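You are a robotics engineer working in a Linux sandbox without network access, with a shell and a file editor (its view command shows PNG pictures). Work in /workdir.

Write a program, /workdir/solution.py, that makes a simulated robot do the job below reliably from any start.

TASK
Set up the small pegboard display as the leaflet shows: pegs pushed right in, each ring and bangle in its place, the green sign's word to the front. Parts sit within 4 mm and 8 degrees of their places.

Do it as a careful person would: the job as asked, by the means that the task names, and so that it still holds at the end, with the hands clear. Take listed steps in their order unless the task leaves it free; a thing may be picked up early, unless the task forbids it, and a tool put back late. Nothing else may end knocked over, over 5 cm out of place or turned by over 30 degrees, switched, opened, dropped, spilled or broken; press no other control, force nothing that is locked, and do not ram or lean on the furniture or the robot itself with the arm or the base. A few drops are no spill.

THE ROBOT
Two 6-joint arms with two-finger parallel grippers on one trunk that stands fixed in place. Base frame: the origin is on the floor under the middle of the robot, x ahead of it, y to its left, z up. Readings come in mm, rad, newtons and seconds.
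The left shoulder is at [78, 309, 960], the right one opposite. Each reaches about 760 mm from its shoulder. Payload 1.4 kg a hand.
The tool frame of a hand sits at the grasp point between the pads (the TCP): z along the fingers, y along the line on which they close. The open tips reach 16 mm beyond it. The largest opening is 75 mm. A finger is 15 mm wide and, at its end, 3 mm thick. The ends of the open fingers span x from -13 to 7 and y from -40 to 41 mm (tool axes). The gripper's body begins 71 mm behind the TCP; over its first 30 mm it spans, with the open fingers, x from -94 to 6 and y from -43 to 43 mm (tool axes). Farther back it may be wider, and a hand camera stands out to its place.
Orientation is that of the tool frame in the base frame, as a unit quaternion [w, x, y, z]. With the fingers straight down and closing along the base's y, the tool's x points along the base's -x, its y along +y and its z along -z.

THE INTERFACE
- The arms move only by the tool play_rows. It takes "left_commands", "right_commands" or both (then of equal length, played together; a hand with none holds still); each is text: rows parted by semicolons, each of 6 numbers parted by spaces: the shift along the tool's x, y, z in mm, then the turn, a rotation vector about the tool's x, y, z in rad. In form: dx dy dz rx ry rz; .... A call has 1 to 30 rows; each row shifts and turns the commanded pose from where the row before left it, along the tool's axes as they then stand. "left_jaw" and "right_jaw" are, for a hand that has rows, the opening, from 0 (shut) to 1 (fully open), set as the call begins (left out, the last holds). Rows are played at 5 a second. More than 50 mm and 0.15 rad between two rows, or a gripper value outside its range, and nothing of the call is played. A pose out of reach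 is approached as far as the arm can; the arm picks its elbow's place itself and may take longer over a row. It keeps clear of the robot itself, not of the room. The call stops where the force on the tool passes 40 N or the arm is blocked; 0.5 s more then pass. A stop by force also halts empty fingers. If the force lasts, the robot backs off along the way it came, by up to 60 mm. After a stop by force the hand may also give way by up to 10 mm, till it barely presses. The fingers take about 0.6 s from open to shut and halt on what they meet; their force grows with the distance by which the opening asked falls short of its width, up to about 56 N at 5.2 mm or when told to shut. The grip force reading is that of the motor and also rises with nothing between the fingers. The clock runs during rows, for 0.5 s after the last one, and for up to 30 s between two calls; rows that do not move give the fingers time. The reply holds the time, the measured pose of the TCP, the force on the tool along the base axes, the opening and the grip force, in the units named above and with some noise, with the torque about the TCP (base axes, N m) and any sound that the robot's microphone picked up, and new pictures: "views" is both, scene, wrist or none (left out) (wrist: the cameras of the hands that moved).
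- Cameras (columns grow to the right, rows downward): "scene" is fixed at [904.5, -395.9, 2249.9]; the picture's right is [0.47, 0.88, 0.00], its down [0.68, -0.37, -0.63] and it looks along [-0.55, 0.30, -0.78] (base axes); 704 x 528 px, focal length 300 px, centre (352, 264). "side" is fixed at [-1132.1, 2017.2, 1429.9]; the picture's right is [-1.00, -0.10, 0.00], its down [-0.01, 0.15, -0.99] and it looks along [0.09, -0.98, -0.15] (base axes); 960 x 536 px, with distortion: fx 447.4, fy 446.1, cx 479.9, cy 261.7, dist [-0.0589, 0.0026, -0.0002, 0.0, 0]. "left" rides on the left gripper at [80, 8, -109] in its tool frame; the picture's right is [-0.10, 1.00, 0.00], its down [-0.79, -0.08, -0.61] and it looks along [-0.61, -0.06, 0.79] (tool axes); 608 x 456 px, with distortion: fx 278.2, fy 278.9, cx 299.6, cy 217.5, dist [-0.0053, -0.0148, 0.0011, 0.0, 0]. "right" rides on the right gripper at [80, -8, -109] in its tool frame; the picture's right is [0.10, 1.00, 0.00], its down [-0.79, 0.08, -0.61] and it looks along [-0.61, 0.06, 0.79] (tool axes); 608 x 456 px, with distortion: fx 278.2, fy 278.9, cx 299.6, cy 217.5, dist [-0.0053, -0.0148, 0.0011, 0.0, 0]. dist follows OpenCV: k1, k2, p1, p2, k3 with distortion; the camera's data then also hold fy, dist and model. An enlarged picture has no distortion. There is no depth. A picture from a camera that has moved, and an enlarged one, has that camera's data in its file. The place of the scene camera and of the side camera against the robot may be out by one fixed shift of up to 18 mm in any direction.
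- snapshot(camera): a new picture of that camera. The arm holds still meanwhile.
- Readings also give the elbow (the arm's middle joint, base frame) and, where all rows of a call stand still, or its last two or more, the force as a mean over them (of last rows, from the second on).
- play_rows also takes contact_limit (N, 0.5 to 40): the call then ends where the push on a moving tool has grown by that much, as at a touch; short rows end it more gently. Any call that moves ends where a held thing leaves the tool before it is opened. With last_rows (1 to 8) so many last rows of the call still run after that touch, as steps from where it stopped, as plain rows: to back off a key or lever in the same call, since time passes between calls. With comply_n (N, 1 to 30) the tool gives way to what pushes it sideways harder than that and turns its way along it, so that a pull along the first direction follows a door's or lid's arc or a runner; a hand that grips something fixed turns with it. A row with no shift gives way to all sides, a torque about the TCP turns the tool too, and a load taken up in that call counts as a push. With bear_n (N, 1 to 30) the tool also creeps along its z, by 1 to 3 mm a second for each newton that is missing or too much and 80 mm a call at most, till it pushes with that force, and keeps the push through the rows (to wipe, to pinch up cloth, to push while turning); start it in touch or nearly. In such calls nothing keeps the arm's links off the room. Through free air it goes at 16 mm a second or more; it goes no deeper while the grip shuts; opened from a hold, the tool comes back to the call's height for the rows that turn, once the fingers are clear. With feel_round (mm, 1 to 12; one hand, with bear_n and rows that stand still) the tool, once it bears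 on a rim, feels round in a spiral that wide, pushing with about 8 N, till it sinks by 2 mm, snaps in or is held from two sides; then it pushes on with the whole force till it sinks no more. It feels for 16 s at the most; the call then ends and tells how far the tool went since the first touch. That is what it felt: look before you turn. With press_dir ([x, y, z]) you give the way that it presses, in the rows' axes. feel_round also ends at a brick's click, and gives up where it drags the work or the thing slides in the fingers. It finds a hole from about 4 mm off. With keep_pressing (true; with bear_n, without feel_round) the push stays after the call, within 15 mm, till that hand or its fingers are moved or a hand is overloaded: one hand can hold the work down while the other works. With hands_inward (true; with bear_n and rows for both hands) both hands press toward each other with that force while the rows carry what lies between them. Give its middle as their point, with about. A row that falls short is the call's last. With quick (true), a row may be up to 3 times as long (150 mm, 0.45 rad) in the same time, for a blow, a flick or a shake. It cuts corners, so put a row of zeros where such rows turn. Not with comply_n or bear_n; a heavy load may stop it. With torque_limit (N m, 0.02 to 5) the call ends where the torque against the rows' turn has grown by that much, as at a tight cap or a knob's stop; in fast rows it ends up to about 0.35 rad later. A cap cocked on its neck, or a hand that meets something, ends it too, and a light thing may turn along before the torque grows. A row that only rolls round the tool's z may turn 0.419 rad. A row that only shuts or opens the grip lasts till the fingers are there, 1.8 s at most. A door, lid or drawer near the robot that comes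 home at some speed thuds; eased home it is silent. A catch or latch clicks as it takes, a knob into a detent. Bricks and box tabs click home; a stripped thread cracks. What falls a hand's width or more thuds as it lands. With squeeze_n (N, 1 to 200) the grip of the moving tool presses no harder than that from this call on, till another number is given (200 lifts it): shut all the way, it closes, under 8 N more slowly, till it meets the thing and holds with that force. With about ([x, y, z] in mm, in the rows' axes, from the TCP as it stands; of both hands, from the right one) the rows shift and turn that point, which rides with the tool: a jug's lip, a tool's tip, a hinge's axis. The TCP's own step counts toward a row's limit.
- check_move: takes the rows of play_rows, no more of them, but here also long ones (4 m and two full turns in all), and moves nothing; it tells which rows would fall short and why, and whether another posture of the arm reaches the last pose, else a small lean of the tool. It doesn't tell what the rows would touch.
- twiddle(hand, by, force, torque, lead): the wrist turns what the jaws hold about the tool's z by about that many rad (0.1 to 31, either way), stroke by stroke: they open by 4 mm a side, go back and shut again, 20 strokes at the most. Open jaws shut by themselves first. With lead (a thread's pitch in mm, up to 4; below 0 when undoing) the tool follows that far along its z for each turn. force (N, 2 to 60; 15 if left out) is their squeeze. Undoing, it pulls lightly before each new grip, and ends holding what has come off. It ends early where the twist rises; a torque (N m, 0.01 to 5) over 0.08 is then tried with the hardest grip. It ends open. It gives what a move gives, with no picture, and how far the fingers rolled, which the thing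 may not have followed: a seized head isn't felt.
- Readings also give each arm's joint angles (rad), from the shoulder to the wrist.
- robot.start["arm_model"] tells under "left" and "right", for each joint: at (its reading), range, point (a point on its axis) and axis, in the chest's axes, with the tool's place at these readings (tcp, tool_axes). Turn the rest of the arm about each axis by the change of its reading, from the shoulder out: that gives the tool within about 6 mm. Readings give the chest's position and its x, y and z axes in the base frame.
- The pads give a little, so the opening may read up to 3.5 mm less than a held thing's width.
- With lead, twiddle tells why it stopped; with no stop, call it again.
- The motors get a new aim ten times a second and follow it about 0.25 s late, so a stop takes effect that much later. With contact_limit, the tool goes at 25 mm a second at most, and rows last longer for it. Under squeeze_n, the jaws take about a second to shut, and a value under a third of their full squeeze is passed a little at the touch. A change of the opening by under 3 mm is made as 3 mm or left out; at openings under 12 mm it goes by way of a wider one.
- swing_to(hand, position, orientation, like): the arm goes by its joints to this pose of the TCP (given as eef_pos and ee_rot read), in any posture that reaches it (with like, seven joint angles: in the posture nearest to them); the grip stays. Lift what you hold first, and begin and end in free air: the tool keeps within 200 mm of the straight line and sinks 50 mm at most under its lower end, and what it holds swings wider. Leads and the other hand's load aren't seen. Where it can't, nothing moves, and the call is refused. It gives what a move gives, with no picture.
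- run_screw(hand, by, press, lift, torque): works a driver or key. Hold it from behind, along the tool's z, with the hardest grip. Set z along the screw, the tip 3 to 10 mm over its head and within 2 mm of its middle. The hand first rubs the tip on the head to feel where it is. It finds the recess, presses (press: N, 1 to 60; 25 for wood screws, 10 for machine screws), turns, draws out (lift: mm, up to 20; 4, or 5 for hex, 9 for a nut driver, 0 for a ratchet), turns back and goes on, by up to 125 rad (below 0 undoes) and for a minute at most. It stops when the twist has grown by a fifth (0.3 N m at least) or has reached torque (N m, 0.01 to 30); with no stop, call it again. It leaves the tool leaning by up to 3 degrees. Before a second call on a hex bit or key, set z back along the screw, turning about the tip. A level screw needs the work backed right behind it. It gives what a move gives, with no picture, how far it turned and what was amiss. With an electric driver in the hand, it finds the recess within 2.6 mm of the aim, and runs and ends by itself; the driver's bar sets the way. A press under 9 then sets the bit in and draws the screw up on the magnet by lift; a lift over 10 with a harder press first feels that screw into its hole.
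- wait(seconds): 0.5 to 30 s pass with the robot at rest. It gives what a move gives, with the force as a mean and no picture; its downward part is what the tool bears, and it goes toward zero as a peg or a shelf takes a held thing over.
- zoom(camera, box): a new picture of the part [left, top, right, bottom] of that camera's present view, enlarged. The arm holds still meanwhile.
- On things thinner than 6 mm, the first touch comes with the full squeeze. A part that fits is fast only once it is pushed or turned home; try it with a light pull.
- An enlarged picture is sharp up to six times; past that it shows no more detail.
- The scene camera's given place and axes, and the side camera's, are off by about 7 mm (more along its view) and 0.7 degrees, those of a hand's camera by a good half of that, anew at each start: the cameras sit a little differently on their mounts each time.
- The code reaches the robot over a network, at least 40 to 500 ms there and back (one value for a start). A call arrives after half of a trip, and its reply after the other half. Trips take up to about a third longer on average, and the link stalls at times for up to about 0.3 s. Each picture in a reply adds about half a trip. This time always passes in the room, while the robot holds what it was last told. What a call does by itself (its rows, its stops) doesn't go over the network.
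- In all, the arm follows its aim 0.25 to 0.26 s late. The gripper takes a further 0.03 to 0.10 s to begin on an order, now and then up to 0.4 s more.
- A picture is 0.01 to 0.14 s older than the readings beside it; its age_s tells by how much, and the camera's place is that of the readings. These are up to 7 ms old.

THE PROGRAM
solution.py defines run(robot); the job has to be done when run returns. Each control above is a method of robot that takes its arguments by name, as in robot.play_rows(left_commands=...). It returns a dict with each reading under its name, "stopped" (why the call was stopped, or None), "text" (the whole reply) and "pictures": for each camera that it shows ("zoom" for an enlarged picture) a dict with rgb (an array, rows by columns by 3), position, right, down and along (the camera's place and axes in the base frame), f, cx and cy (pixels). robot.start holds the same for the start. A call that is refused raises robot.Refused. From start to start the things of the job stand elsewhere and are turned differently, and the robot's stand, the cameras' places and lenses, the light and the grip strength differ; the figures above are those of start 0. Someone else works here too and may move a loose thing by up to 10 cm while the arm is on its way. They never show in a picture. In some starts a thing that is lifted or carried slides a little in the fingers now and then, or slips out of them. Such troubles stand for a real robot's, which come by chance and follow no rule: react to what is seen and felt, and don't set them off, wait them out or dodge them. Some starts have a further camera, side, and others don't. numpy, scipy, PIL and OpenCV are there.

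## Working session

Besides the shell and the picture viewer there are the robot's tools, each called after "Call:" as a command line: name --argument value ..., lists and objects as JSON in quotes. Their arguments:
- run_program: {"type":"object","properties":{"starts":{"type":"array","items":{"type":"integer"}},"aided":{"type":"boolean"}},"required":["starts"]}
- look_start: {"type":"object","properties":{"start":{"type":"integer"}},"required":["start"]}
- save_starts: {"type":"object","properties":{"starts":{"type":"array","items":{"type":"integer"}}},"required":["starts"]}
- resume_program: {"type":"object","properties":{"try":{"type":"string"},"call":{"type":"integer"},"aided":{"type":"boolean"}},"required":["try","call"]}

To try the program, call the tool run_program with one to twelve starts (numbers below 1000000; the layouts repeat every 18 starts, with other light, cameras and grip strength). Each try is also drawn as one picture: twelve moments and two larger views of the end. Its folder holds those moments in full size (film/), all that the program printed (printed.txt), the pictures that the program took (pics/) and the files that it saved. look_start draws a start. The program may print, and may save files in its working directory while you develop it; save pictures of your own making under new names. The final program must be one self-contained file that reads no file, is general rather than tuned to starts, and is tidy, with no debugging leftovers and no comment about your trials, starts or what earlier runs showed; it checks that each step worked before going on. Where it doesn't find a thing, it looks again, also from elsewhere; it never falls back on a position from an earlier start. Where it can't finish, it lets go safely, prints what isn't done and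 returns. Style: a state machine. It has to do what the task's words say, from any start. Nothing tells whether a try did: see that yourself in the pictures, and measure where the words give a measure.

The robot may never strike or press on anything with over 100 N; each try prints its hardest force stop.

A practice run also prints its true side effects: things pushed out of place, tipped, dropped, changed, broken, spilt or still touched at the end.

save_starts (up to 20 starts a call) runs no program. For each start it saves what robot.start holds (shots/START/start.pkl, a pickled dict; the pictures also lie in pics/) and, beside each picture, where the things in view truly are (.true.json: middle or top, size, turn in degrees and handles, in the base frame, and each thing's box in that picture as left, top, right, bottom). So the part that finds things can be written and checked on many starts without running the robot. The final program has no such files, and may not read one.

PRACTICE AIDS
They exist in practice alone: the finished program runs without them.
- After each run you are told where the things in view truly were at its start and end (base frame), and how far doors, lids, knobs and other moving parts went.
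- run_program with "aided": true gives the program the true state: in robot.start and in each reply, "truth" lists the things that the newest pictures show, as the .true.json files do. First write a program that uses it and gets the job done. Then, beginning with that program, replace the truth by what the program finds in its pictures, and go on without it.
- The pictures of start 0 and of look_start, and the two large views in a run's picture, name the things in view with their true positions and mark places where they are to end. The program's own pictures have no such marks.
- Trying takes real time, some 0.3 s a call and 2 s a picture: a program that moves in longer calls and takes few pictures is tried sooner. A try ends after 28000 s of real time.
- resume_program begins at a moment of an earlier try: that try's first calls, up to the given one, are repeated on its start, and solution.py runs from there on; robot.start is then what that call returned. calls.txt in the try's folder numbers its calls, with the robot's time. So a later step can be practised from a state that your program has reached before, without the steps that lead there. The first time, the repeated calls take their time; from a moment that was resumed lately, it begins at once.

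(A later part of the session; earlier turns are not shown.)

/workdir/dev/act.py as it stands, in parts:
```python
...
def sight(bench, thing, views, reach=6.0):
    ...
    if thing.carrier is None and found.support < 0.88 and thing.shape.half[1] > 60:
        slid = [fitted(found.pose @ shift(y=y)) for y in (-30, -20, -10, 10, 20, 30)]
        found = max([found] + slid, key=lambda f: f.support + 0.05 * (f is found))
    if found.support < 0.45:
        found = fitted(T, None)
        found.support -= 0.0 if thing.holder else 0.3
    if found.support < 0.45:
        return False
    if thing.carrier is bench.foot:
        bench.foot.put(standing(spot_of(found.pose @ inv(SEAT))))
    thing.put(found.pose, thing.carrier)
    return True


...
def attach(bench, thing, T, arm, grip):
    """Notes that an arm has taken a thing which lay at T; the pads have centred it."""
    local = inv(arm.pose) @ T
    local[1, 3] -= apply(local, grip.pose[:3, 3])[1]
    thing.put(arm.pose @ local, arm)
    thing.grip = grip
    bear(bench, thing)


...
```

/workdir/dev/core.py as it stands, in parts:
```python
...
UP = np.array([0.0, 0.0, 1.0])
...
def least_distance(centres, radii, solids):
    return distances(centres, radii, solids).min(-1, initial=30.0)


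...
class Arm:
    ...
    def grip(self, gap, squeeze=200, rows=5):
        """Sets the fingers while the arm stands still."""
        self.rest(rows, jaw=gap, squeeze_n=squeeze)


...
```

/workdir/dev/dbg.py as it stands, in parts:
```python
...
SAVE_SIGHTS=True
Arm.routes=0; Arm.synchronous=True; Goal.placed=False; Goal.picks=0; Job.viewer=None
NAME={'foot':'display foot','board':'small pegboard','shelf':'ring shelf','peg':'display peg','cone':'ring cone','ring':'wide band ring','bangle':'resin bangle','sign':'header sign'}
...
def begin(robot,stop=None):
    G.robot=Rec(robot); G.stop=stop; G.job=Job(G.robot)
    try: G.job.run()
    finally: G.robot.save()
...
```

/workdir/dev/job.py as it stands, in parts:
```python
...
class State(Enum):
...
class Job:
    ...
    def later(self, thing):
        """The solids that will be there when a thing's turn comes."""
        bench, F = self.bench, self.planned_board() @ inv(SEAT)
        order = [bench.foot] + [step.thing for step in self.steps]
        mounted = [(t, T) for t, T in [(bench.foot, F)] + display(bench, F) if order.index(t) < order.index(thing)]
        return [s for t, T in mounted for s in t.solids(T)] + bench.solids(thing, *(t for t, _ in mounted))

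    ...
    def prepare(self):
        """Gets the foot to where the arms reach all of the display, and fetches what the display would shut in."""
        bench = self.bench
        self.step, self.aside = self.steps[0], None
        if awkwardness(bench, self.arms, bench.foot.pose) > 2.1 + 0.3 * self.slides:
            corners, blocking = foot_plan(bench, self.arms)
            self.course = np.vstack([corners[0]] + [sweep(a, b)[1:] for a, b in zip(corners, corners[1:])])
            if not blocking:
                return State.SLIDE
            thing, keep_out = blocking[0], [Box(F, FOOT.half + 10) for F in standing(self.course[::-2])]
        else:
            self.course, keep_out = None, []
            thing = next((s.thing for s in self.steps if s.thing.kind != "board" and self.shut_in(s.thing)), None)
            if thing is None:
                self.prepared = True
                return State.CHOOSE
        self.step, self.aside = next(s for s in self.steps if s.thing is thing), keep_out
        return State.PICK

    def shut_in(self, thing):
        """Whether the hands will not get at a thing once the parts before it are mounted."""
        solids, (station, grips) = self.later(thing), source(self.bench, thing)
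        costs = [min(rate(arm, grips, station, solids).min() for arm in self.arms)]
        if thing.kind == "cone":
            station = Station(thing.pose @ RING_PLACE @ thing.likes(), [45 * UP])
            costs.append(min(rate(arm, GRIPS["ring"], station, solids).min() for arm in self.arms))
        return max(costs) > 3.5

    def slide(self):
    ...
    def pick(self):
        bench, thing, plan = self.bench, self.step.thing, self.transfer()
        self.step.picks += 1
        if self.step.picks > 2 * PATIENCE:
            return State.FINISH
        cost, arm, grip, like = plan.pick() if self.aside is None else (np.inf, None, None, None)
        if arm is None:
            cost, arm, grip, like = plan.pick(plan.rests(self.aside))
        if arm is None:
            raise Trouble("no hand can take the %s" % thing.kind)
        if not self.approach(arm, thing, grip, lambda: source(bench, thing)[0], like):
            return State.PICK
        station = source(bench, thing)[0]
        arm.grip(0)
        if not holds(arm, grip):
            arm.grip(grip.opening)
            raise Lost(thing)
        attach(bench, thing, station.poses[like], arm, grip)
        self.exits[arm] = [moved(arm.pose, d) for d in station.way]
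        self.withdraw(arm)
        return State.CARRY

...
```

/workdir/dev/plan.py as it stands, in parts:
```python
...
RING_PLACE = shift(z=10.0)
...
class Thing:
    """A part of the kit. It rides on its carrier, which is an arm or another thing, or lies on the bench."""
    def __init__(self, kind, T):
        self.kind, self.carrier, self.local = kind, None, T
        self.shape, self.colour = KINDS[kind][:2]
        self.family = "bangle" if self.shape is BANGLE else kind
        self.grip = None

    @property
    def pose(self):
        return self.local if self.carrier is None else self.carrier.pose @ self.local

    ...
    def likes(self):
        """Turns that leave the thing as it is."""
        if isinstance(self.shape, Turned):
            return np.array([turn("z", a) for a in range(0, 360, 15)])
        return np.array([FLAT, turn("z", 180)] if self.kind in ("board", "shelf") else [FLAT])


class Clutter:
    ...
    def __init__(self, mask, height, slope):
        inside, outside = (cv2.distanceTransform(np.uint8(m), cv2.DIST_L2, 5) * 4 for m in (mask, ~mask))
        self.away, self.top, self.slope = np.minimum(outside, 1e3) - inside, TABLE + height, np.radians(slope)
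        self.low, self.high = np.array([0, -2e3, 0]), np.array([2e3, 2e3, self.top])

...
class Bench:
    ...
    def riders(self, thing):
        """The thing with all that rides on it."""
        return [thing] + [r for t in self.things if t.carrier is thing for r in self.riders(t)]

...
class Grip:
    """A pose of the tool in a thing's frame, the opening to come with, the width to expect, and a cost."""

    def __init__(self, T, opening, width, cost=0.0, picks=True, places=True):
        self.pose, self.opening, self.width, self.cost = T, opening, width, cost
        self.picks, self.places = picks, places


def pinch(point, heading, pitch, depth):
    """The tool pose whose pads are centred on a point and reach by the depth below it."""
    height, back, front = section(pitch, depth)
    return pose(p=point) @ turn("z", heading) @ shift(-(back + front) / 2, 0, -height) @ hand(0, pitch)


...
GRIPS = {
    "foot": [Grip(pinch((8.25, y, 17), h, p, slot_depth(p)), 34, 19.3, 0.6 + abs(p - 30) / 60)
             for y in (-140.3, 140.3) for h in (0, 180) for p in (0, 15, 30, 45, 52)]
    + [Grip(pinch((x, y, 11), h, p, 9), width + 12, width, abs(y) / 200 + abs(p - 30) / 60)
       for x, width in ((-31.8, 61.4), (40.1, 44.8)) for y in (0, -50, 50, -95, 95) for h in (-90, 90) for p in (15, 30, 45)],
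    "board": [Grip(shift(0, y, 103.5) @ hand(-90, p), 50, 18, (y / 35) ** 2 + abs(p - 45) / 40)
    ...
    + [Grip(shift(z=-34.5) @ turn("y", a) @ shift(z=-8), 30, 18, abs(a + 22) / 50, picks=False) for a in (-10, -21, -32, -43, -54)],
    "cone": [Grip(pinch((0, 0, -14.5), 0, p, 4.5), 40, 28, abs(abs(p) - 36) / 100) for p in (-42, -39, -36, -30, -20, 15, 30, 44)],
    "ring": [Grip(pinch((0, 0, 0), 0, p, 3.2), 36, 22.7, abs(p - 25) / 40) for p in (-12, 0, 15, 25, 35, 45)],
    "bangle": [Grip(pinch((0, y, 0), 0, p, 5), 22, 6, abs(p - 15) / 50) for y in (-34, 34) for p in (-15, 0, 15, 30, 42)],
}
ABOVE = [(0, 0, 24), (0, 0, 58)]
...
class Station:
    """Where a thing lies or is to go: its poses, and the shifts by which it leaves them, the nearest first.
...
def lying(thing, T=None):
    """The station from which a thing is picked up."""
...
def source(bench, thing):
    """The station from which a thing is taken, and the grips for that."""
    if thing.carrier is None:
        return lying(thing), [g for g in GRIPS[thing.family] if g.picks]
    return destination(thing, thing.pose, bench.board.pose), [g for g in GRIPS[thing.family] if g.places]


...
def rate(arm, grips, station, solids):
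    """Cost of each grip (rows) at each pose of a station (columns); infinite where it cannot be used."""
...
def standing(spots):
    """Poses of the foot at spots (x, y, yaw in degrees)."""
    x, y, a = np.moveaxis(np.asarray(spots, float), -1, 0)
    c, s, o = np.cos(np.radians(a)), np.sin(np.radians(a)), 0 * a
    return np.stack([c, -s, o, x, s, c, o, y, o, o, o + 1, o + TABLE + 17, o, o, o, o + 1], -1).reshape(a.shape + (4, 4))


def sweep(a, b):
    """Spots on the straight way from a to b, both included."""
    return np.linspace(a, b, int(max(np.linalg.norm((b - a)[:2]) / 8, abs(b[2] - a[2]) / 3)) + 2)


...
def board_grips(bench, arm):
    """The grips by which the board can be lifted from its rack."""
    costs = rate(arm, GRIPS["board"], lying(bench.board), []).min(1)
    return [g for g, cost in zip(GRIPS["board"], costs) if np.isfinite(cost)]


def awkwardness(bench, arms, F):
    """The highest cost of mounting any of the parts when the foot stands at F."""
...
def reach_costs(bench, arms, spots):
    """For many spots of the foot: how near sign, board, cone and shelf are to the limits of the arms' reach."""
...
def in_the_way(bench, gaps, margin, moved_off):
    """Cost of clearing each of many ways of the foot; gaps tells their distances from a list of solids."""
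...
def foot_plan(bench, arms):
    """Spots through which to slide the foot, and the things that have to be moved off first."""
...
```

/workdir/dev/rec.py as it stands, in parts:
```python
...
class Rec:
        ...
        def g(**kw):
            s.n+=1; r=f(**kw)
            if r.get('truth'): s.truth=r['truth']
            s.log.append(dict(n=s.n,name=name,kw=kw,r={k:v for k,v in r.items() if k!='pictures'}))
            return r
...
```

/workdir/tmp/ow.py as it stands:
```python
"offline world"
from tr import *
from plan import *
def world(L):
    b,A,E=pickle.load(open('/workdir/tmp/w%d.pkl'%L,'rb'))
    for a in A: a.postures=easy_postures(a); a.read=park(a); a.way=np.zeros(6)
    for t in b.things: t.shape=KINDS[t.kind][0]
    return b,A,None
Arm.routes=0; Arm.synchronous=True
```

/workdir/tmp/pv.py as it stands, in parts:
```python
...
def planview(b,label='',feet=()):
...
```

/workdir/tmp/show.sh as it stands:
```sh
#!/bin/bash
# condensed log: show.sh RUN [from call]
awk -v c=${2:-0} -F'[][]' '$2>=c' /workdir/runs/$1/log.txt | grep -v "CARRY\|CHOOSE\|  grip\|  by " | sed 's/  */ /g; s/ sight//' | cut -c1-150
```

```bash
cd /workdir; bash tmp/show.sh 051_start11 630 | head -60; bash tmp/show.sh 053_start11 700 | head -40
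```

```text
[630] CHECK ring 34s
[632] cone sup 0.84 n 80 d [-1. -0.4 0.3] [-0.3 -0.1 -0.1] err [ 1.1 -0.3 0.8]
[632] ring sup 0.83 n 115 d [0.7 0. 2.7] [0.3 1.4 0. ] err [ 1.8 -0.3 -1. ]
[632] misfit 2.8 mm 1.4 deg [0.72 0.01 2.72]
[632] PICK cone 35s
[636] cone sup 0.97 n 73 d [-1.1 0.9 -0.5] [ 0. -0. 0.] err [-0.1 0.6 0.2]
[639] cone sup 1.00 n 114 d [ 1.9 0.4 -0.9] [ 0. -0.1 -0. ] err [ 1.8 1. -0.6]
[641] settle 0.96 in 1
[646] cone held sup 0.97 n 80 d [-0.5 1.3 0. ] [-1.1 -0. 0.8] err [ 1.5 1. -0. ]
[646] HAND_OVER cone 60s
[649] cone held sup 0.93 n 81 d [-0.1 -0.1 0.3] [-0.2 0.1 0.2] err [-0.2 0.9 0.4]
[653] cone held sup 0.71 n 97 d [ 0.8 -1. -0.4] [ 0.3 -0.3 -0.3] err [1.1 0.4 0.4]
[657] settle 0.71 in 3
[663] cone held FAILED sup 0.06 n 71 d [ 0.4 0.4 -0.1] [-0.2 -0.3 0.8] err [0.6 0.7 0.1]
[663] cone held FAILED sup 0.06 n 71 d [ 0.4 0.4 -0.2] [-0.2 -0.2 0.6] err [0.5 0.7 0.1]
[663] PLACE cone 93s
[666] board sup 0.92 n 119 d [-0.5 0.9 0.1] [ 0.1 -0.2 0. ] err [-0.5 -0.1 -1.1]
[666] shelf sup 0.96 n 99 d [1.3 0.3 0. ] [ 1.4 -6.3 -0.1] err [1.5 0.4 1. ]
[666] cone held FAILED sup 0.18 n 72 d [0.4 0.4 0. ] [-0.1 -0.1 0.4] err [ 0.2 0.1 -0.1]
[666] cone held FAILED sup 0.18 n 72 d [0.4 0.4 0. ] [-0.1 -0.1 0.4] err [ 0.2 0.1 -0.1]
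[666] TROUBLE the cone is not where it was ['place', 'observe']
[666] RECOVER cone 99s
[669] cone held FAILED sup 0.18 n 72 d [0.4 0.4 0. ] [-0.1 -0.1 0.4] err [ 0.4 -0.1 -0. ]
[669] cone held FAILED sup 0.18 n 72 d [ 0.4 0.4 -0. ] [-0.1 -0.2 0.4] err [ 0.3 -0.1 -0. ]
[669] PLACE cone 103s
[672] board sup 0.83 n 126 d [1.7 0.9 0.4] [-0.2 0. 0.1] err [ 1.2 0.8 -0.7]
[672] shelf sup 1.00 n 95 d [-1.2 -0.9 -1.6] [-0.9 3.9 0. ] err [ 1.9 0.2 -0.4]
[672] cone held FAILED sup 0.06 n 71 d [ 0.5 0.3 -0. ] [-0. -0.1 0.2] err [ 1.3 1.1 -0.2]
[672] cone held FAILED sup 0.06 n 72 d [0.4 0.4 0.1] [-0.1 -0.2 0.3] err [ 1.3 1.1 -0.2]
[672] TROUBLE the cone is not where it was ['place', 'observe']
[672] RECOVER cone 108s
[675] cone held FAILED sup 0.06 n 71 d [0.4 0.4 0.1] [-0.1 -0.4 0.4] err [ 0.8 0.7 -0.2]
[675] cone held FAILED sup 0.06 n 71 d [0.4 0.4 0.1] [-0.1 -0.4 0.4] err [ 0.8 0.7 -0.2]
[675] PLACE cone 112s
[678] board sup 0.85 n 103 d [-1. -0.7 0. ] [ 0. -0. -0.1] err [ 0.2 0.1 -0.7]
[678] shelf sup 0.98 n 105 d [ 0.1 0.2 -0.1] [0. 0.1 0. ] err [ 1. -0.2 -0.5]
[678] cone held FAILED sup 0.06 n 71 d [0.4 0.4 0.2] [-0.2 -0.3 0.6] err [0.8 0.2 0.1]
[678] cone held FAILED sup 0.06 n 71 d [0.4 0.4 0.2] [-0.1 -0.4 0.5] err [0.8 0.2 0.1]
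[678] TROUBLE the cone is not where it was ['place', 'observe']
[678] RECOVER cone 117s
[681] cone held FAILED sup 0.06 n 71 d [0.3 0.5 0.1] [-0.2 -0. 0.9] err [0.5 0.7 0.3]
[681] cone held FAILED sup 0.06 n 70 d [0.3 0.5 0.1] [-0.2 -0.1 0.9] err [0.5 0.6 0.3]
[681] PLACE cone 120s
[684] board sup 0.87 n 114 d [ 0.1 0.2 -0.2] [0. 0. 0.1] err [ 0.3 0.4 -1. ]
[684] shelf sup 0.98 n 108 d [-0.2 0.1 -0. ] [-0. -0.2 0.1] err [ 0.9 0.1 -0.7]
[684] cone held FAILED sup 0.06 n 71 d [0.3 0.5 0.1] [-0.2 -0. 0.7] err [1.2 0.7 0.2]
[684] cone held FAILED sup 0.06 n 71 d [0.3 0.5 0.2] [-0.2 -0. 0.7] err [1.2 0.7 0.2]
[684] TROUBLE the cone is not where it was ['place', 'observe']
[684] RECOVER cone 124s
[687] cone held FAILED sup 0.06 n 72 d [0.4 0.4 0.1] [-0.1 -0.4 0.5] err [ 0.8 -0. 0.1]
[687] cone held FAILED sup 0.06 n 72 d [0.4 0.5 0.1] [-0.1 -0.4 0.6] err [ 0.8 -0. 0.1]
[687] PLACE cone 127s
[690] board sup 0.90 n 122 d [ 0.4 -0.2 0.3] [-0. -0. -0.] err [ 0.7 0.2 -0.7]
[690] shelf sup 0.99 n 114 d [-0.1 0. -0.1] [-0. 0.1 0. ] err [ 1.3 -0. -0.5]
[690] cone held FAILED sup 0.06 n 72 d [0.3 0.5 0. ] [-0.2 0.4 0.7] err [1.3 0.4 0.2]
[690] cone held FAILED sup 0.06 n 72 d [0.3 0.5 0. ] [-0.2 0.4 0.7] err [1.3 0.4 0.2]
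[690] TROUBLE the cone is not where it was ['place', 'observe']
[690] RECOVER cone 131s
[693] cone held FAILED sup 0.06 n 72 d [0.3 0.5 0.1] [-0.2 -0.1 0.7] err [1.3 0.3 0.2]
[693] cone held FAILED sup 0.06 n 72 d [0.4 0.5 0. ] [-0.2 -0.1 0.7] err [1.2 0.3 0.2]
[700] settle 1.13 in 1
[705] ring held sup 0.92 n 75 d [ 0. 0.8 -0.1] [-0.2 -0.4 0. ] err [0.5 0.7 0. ]
[705] PLACE ring 40s
[708] cone sup 0.99 n 93 d [ 1.1 1.1 -0.3] [ 0.7 -0.3 1.3] err [-0.5 1.6 -0.1]
[708] ring held sup 0.97 n 75 d [ 0.2 0.1 -0.2] [ 0.2 0.3 -0.1] err [ 0.3 1.1 -1. ]
[711] cone sup 1.00 n 89 d [ 0.4 -0.9 -0.1] [ 0.1 -0.2 0.1] err [-0.1 0.7 -0.2]
[711] ring held sup 0.97 n 75 d [-0. -0. 0.1] [ 0. -0. -0.] err [ 1.2 0.6 -0.5]
[714] settle 0.38 in 2
[719] CHECK ring 55s
[721] cone sup 1.00 n 65 d [0.1 0.1 0.4] [-0.1 -0.1 -0.3] err [0. 0.8 0.2]
[721] ring sup 0.97 n 107 d [ 0.8 -0. -0.8] [ 0.2 -0.4 0. ] err [ 1.5 0.8 -0.6]
[721] misfit 1.1 mm 0.4 deg [ 0.75 -0.03 -0.82]
[721] PICK cone 56s
[725] cone sup 1.00 n 71 d [-0.7 1. 0. ] [ 0. -0. 0.1] err [-0.7 1.8 0.2]
[728] cone sup 0.98 n 97 d [-0.2 -0.3 -0.3] [0. 0.1 0.1] err [-0.9 1.5 -0.2]
[732] settle 0.67 in 3
[734] TROUBLE the cone is not where it was ['pick']
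[734] RECOVER cone 71s
[736] SEARCH cone 72s
[742] CHECK ring 80s
[745] cone FAILED sup 0.25 n 75 d [-3. 0.5 0.1] [ 0. -0. -0.] err [-7. -1.2 13.1]
[745] TROUBLE the cone is not where it was ['check', 'observe']
[745] misfit 1.1 mm 0.4 deg [ 0.75 -0.03 -0.82]
[745] RECOVER ring 84s
[745] SEARCH ring 84s
[751] CHECK ring 92s
[754] cone FAILED sup 0.28 n 82 d [-0.1 3.2 0.5] [ 0.1 0. -0. ] err [-12.7 0.9 14.2]
[754] TROUBLE the cone is not where it was ['check', 'observe']
[754] misfit 1.1 mm 0.4 deg [ 0.75 -0.03 -0.82]
[754] RECOVER ring 96s
[754] SEARCH ring 96s
[760] CHECK ring 103s
[763] cone FAILED sup 0.24 n 78 d [-5.4 -2.4 0.4] [-0.2 0. 0.1] err [-7.6 -2.1 13.9]
[763] TROUBLE the cone is not where it was ['check', 'observe']
[763] misfit 1.1 mm 0.4 deg [ 0.75 -0.03 -0.82]
[763] RECOVER ring 107s
```

```bash
cd /workdir; python - <<'E'
s=open('dev/plan.py').read()
s=s.replace('''    "cone": [Grip(pinch((0, 0, -14.5), 0, p, 4.5), 40, 28, abs(abs(p) - 36) / 100) for p in (-42, -39, -36, -30, -20, 15, 30, 44)],
''','''    "cone": [Grip(pinch((0, 0, -14.5), 0, p, 4.5), 40, 28, abs(abs(p) - 36) / 100) for p in (-42, -39, -36, -30, -20, 15, 30, 44)]
    + [Grip(pinch((0, 0, z + 3), 0, p, 3), 34, 21 - 0.54 * z, 1.5 + z / 8, places=False, squeeze=20)
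       for z, p in ((-6, 44), (-6, 50), (0, 40), (0, 47), (0, 54), (6, 44), (6, 51), (6, 58), (10, 61))],
''')
s=s.replace('''    def __init__(self, T, opening, width, cost=0.0, picks=True, places=True):
        self.pose, self.opening, self.width, self.cost = T, opening, width, cost
        self.picks, self.places = picks, places''','''    def __init__(self, T, opening, width, cost=0.0, picks=True, places=True, squeeze=200):
        self.pose, self.opening, self.width, self.cost = T, opening, width, cost
        self.picks, self.places, self.squeeze = picks, places, squeeze''')
s=s.replace('''    if thing.carrier is None:
        return lying(thing), [g for g in GRIPS[thing.family] if g.picks]
''','''    if thing.carrier is None:
        return lying(thing), [g for g in GRIPS[thing.family] if g.picks and (g.places or len(bench.riders(thing)) == 1)]
''')
open('dev/plan.py','w').write(s)
s=open('dev/job.py').read()
s=s.replace('''        station = source(bench, thing)[0]
        arm.grip(0)
''','''        station = source(bench, thing)[0]
        arm.grip(0, grip.squeeze)
''')
open('dev/job.py','w').write(s)
E
sleep 200; cat tmp/dryB.txt tmp/dryC.txt
```

```text
L6 (PREPARE 14s) slide[493.0, 62.0, 12.0] | board:l2 | peg:l2 > | peg:r2 > | peg:r2 > | peg:l2 > | peg:r2 > | peg:r2 > | shelf:l5 > | ring:r3 | cone:r6 rest[314, 198] | cone:l2 | ring:r3 | cone:r6 rest[314, 198] | cone:l0 | orange:r6 | teal:r6 | pink:l2 | purple:l3 | sign:l3 [488, 166] 84s
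L7 (PREPARE 9s) | ~cone:l6 rest[384, 198] (PREPARE 12s) slide[483.0, -45.0, 8.0] | board:l2 | peg:r2 > | peg:r2 > | peg:r2 > | peg:l2 > | peg:r2 > | peg:r2 > | shelf:r6 > | ring:r3 | cone:r6 rest[258, 156] | cone:l2 | ring:r4 | cone:l1 | orange:r6 | teal:r0 | pink:l3 | purple:r5 | sign:l4 [493, 166] 84s
L8 (PREPARE 10s) slide[501.0, 75.0, 8.0] (PREPARE 10s) slide[499.0, 77.0, 8.0] (PREPARE 10s) slide[498.0, 78.0, 8.0] 
   TROUBLE PICK cone: no hand can take the cone @['pick'] [34, 9] 38s
L10 
   TROUBLE PREPARE board: there is no place for the foot at which the arms reach all of the display @['prepare', 'foot_plan'] [0, 0] 6s
L14 (PREPARE 18s) slide[523.0, 102.0, 16.0] 
   TROUBLE PICK cone: no hand can take the cone @['pick'] [12, 3] 27s
L15 slide[510.0, 10.0, 8.0] | board:l2 | peg:l2 > | peg:r2 > | peg:r2 > | peg:l2 > | peg:r2 > | peg:r3 > | shelf:l5 > | ring:l5 | cone:l2 | ring:r3 | cone:r6 rest[244, 156] | cone:l0 | orange:r6 | teal:r6 | pink:l3 | purple:r5 | sign:l4 [479, 164] 68s
L16 (PREPARE 8s) | ~cone:l6 rest[342, 226] (PREPARE 9s) slide[588.0, 92.0, 28.0] 
   TROUBLE PICK peg: no hand can take the peg @['pick'] [30, 9] 33s
L17 | ~shelf:l2 rest[426, 198] | ~sign:l3 rest[370, 30] slide[556.0, -1.0, 32.0] 
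   TROUBLE PICK cone: no hand can take the cone @['pick'] [50, 15] 34s
```

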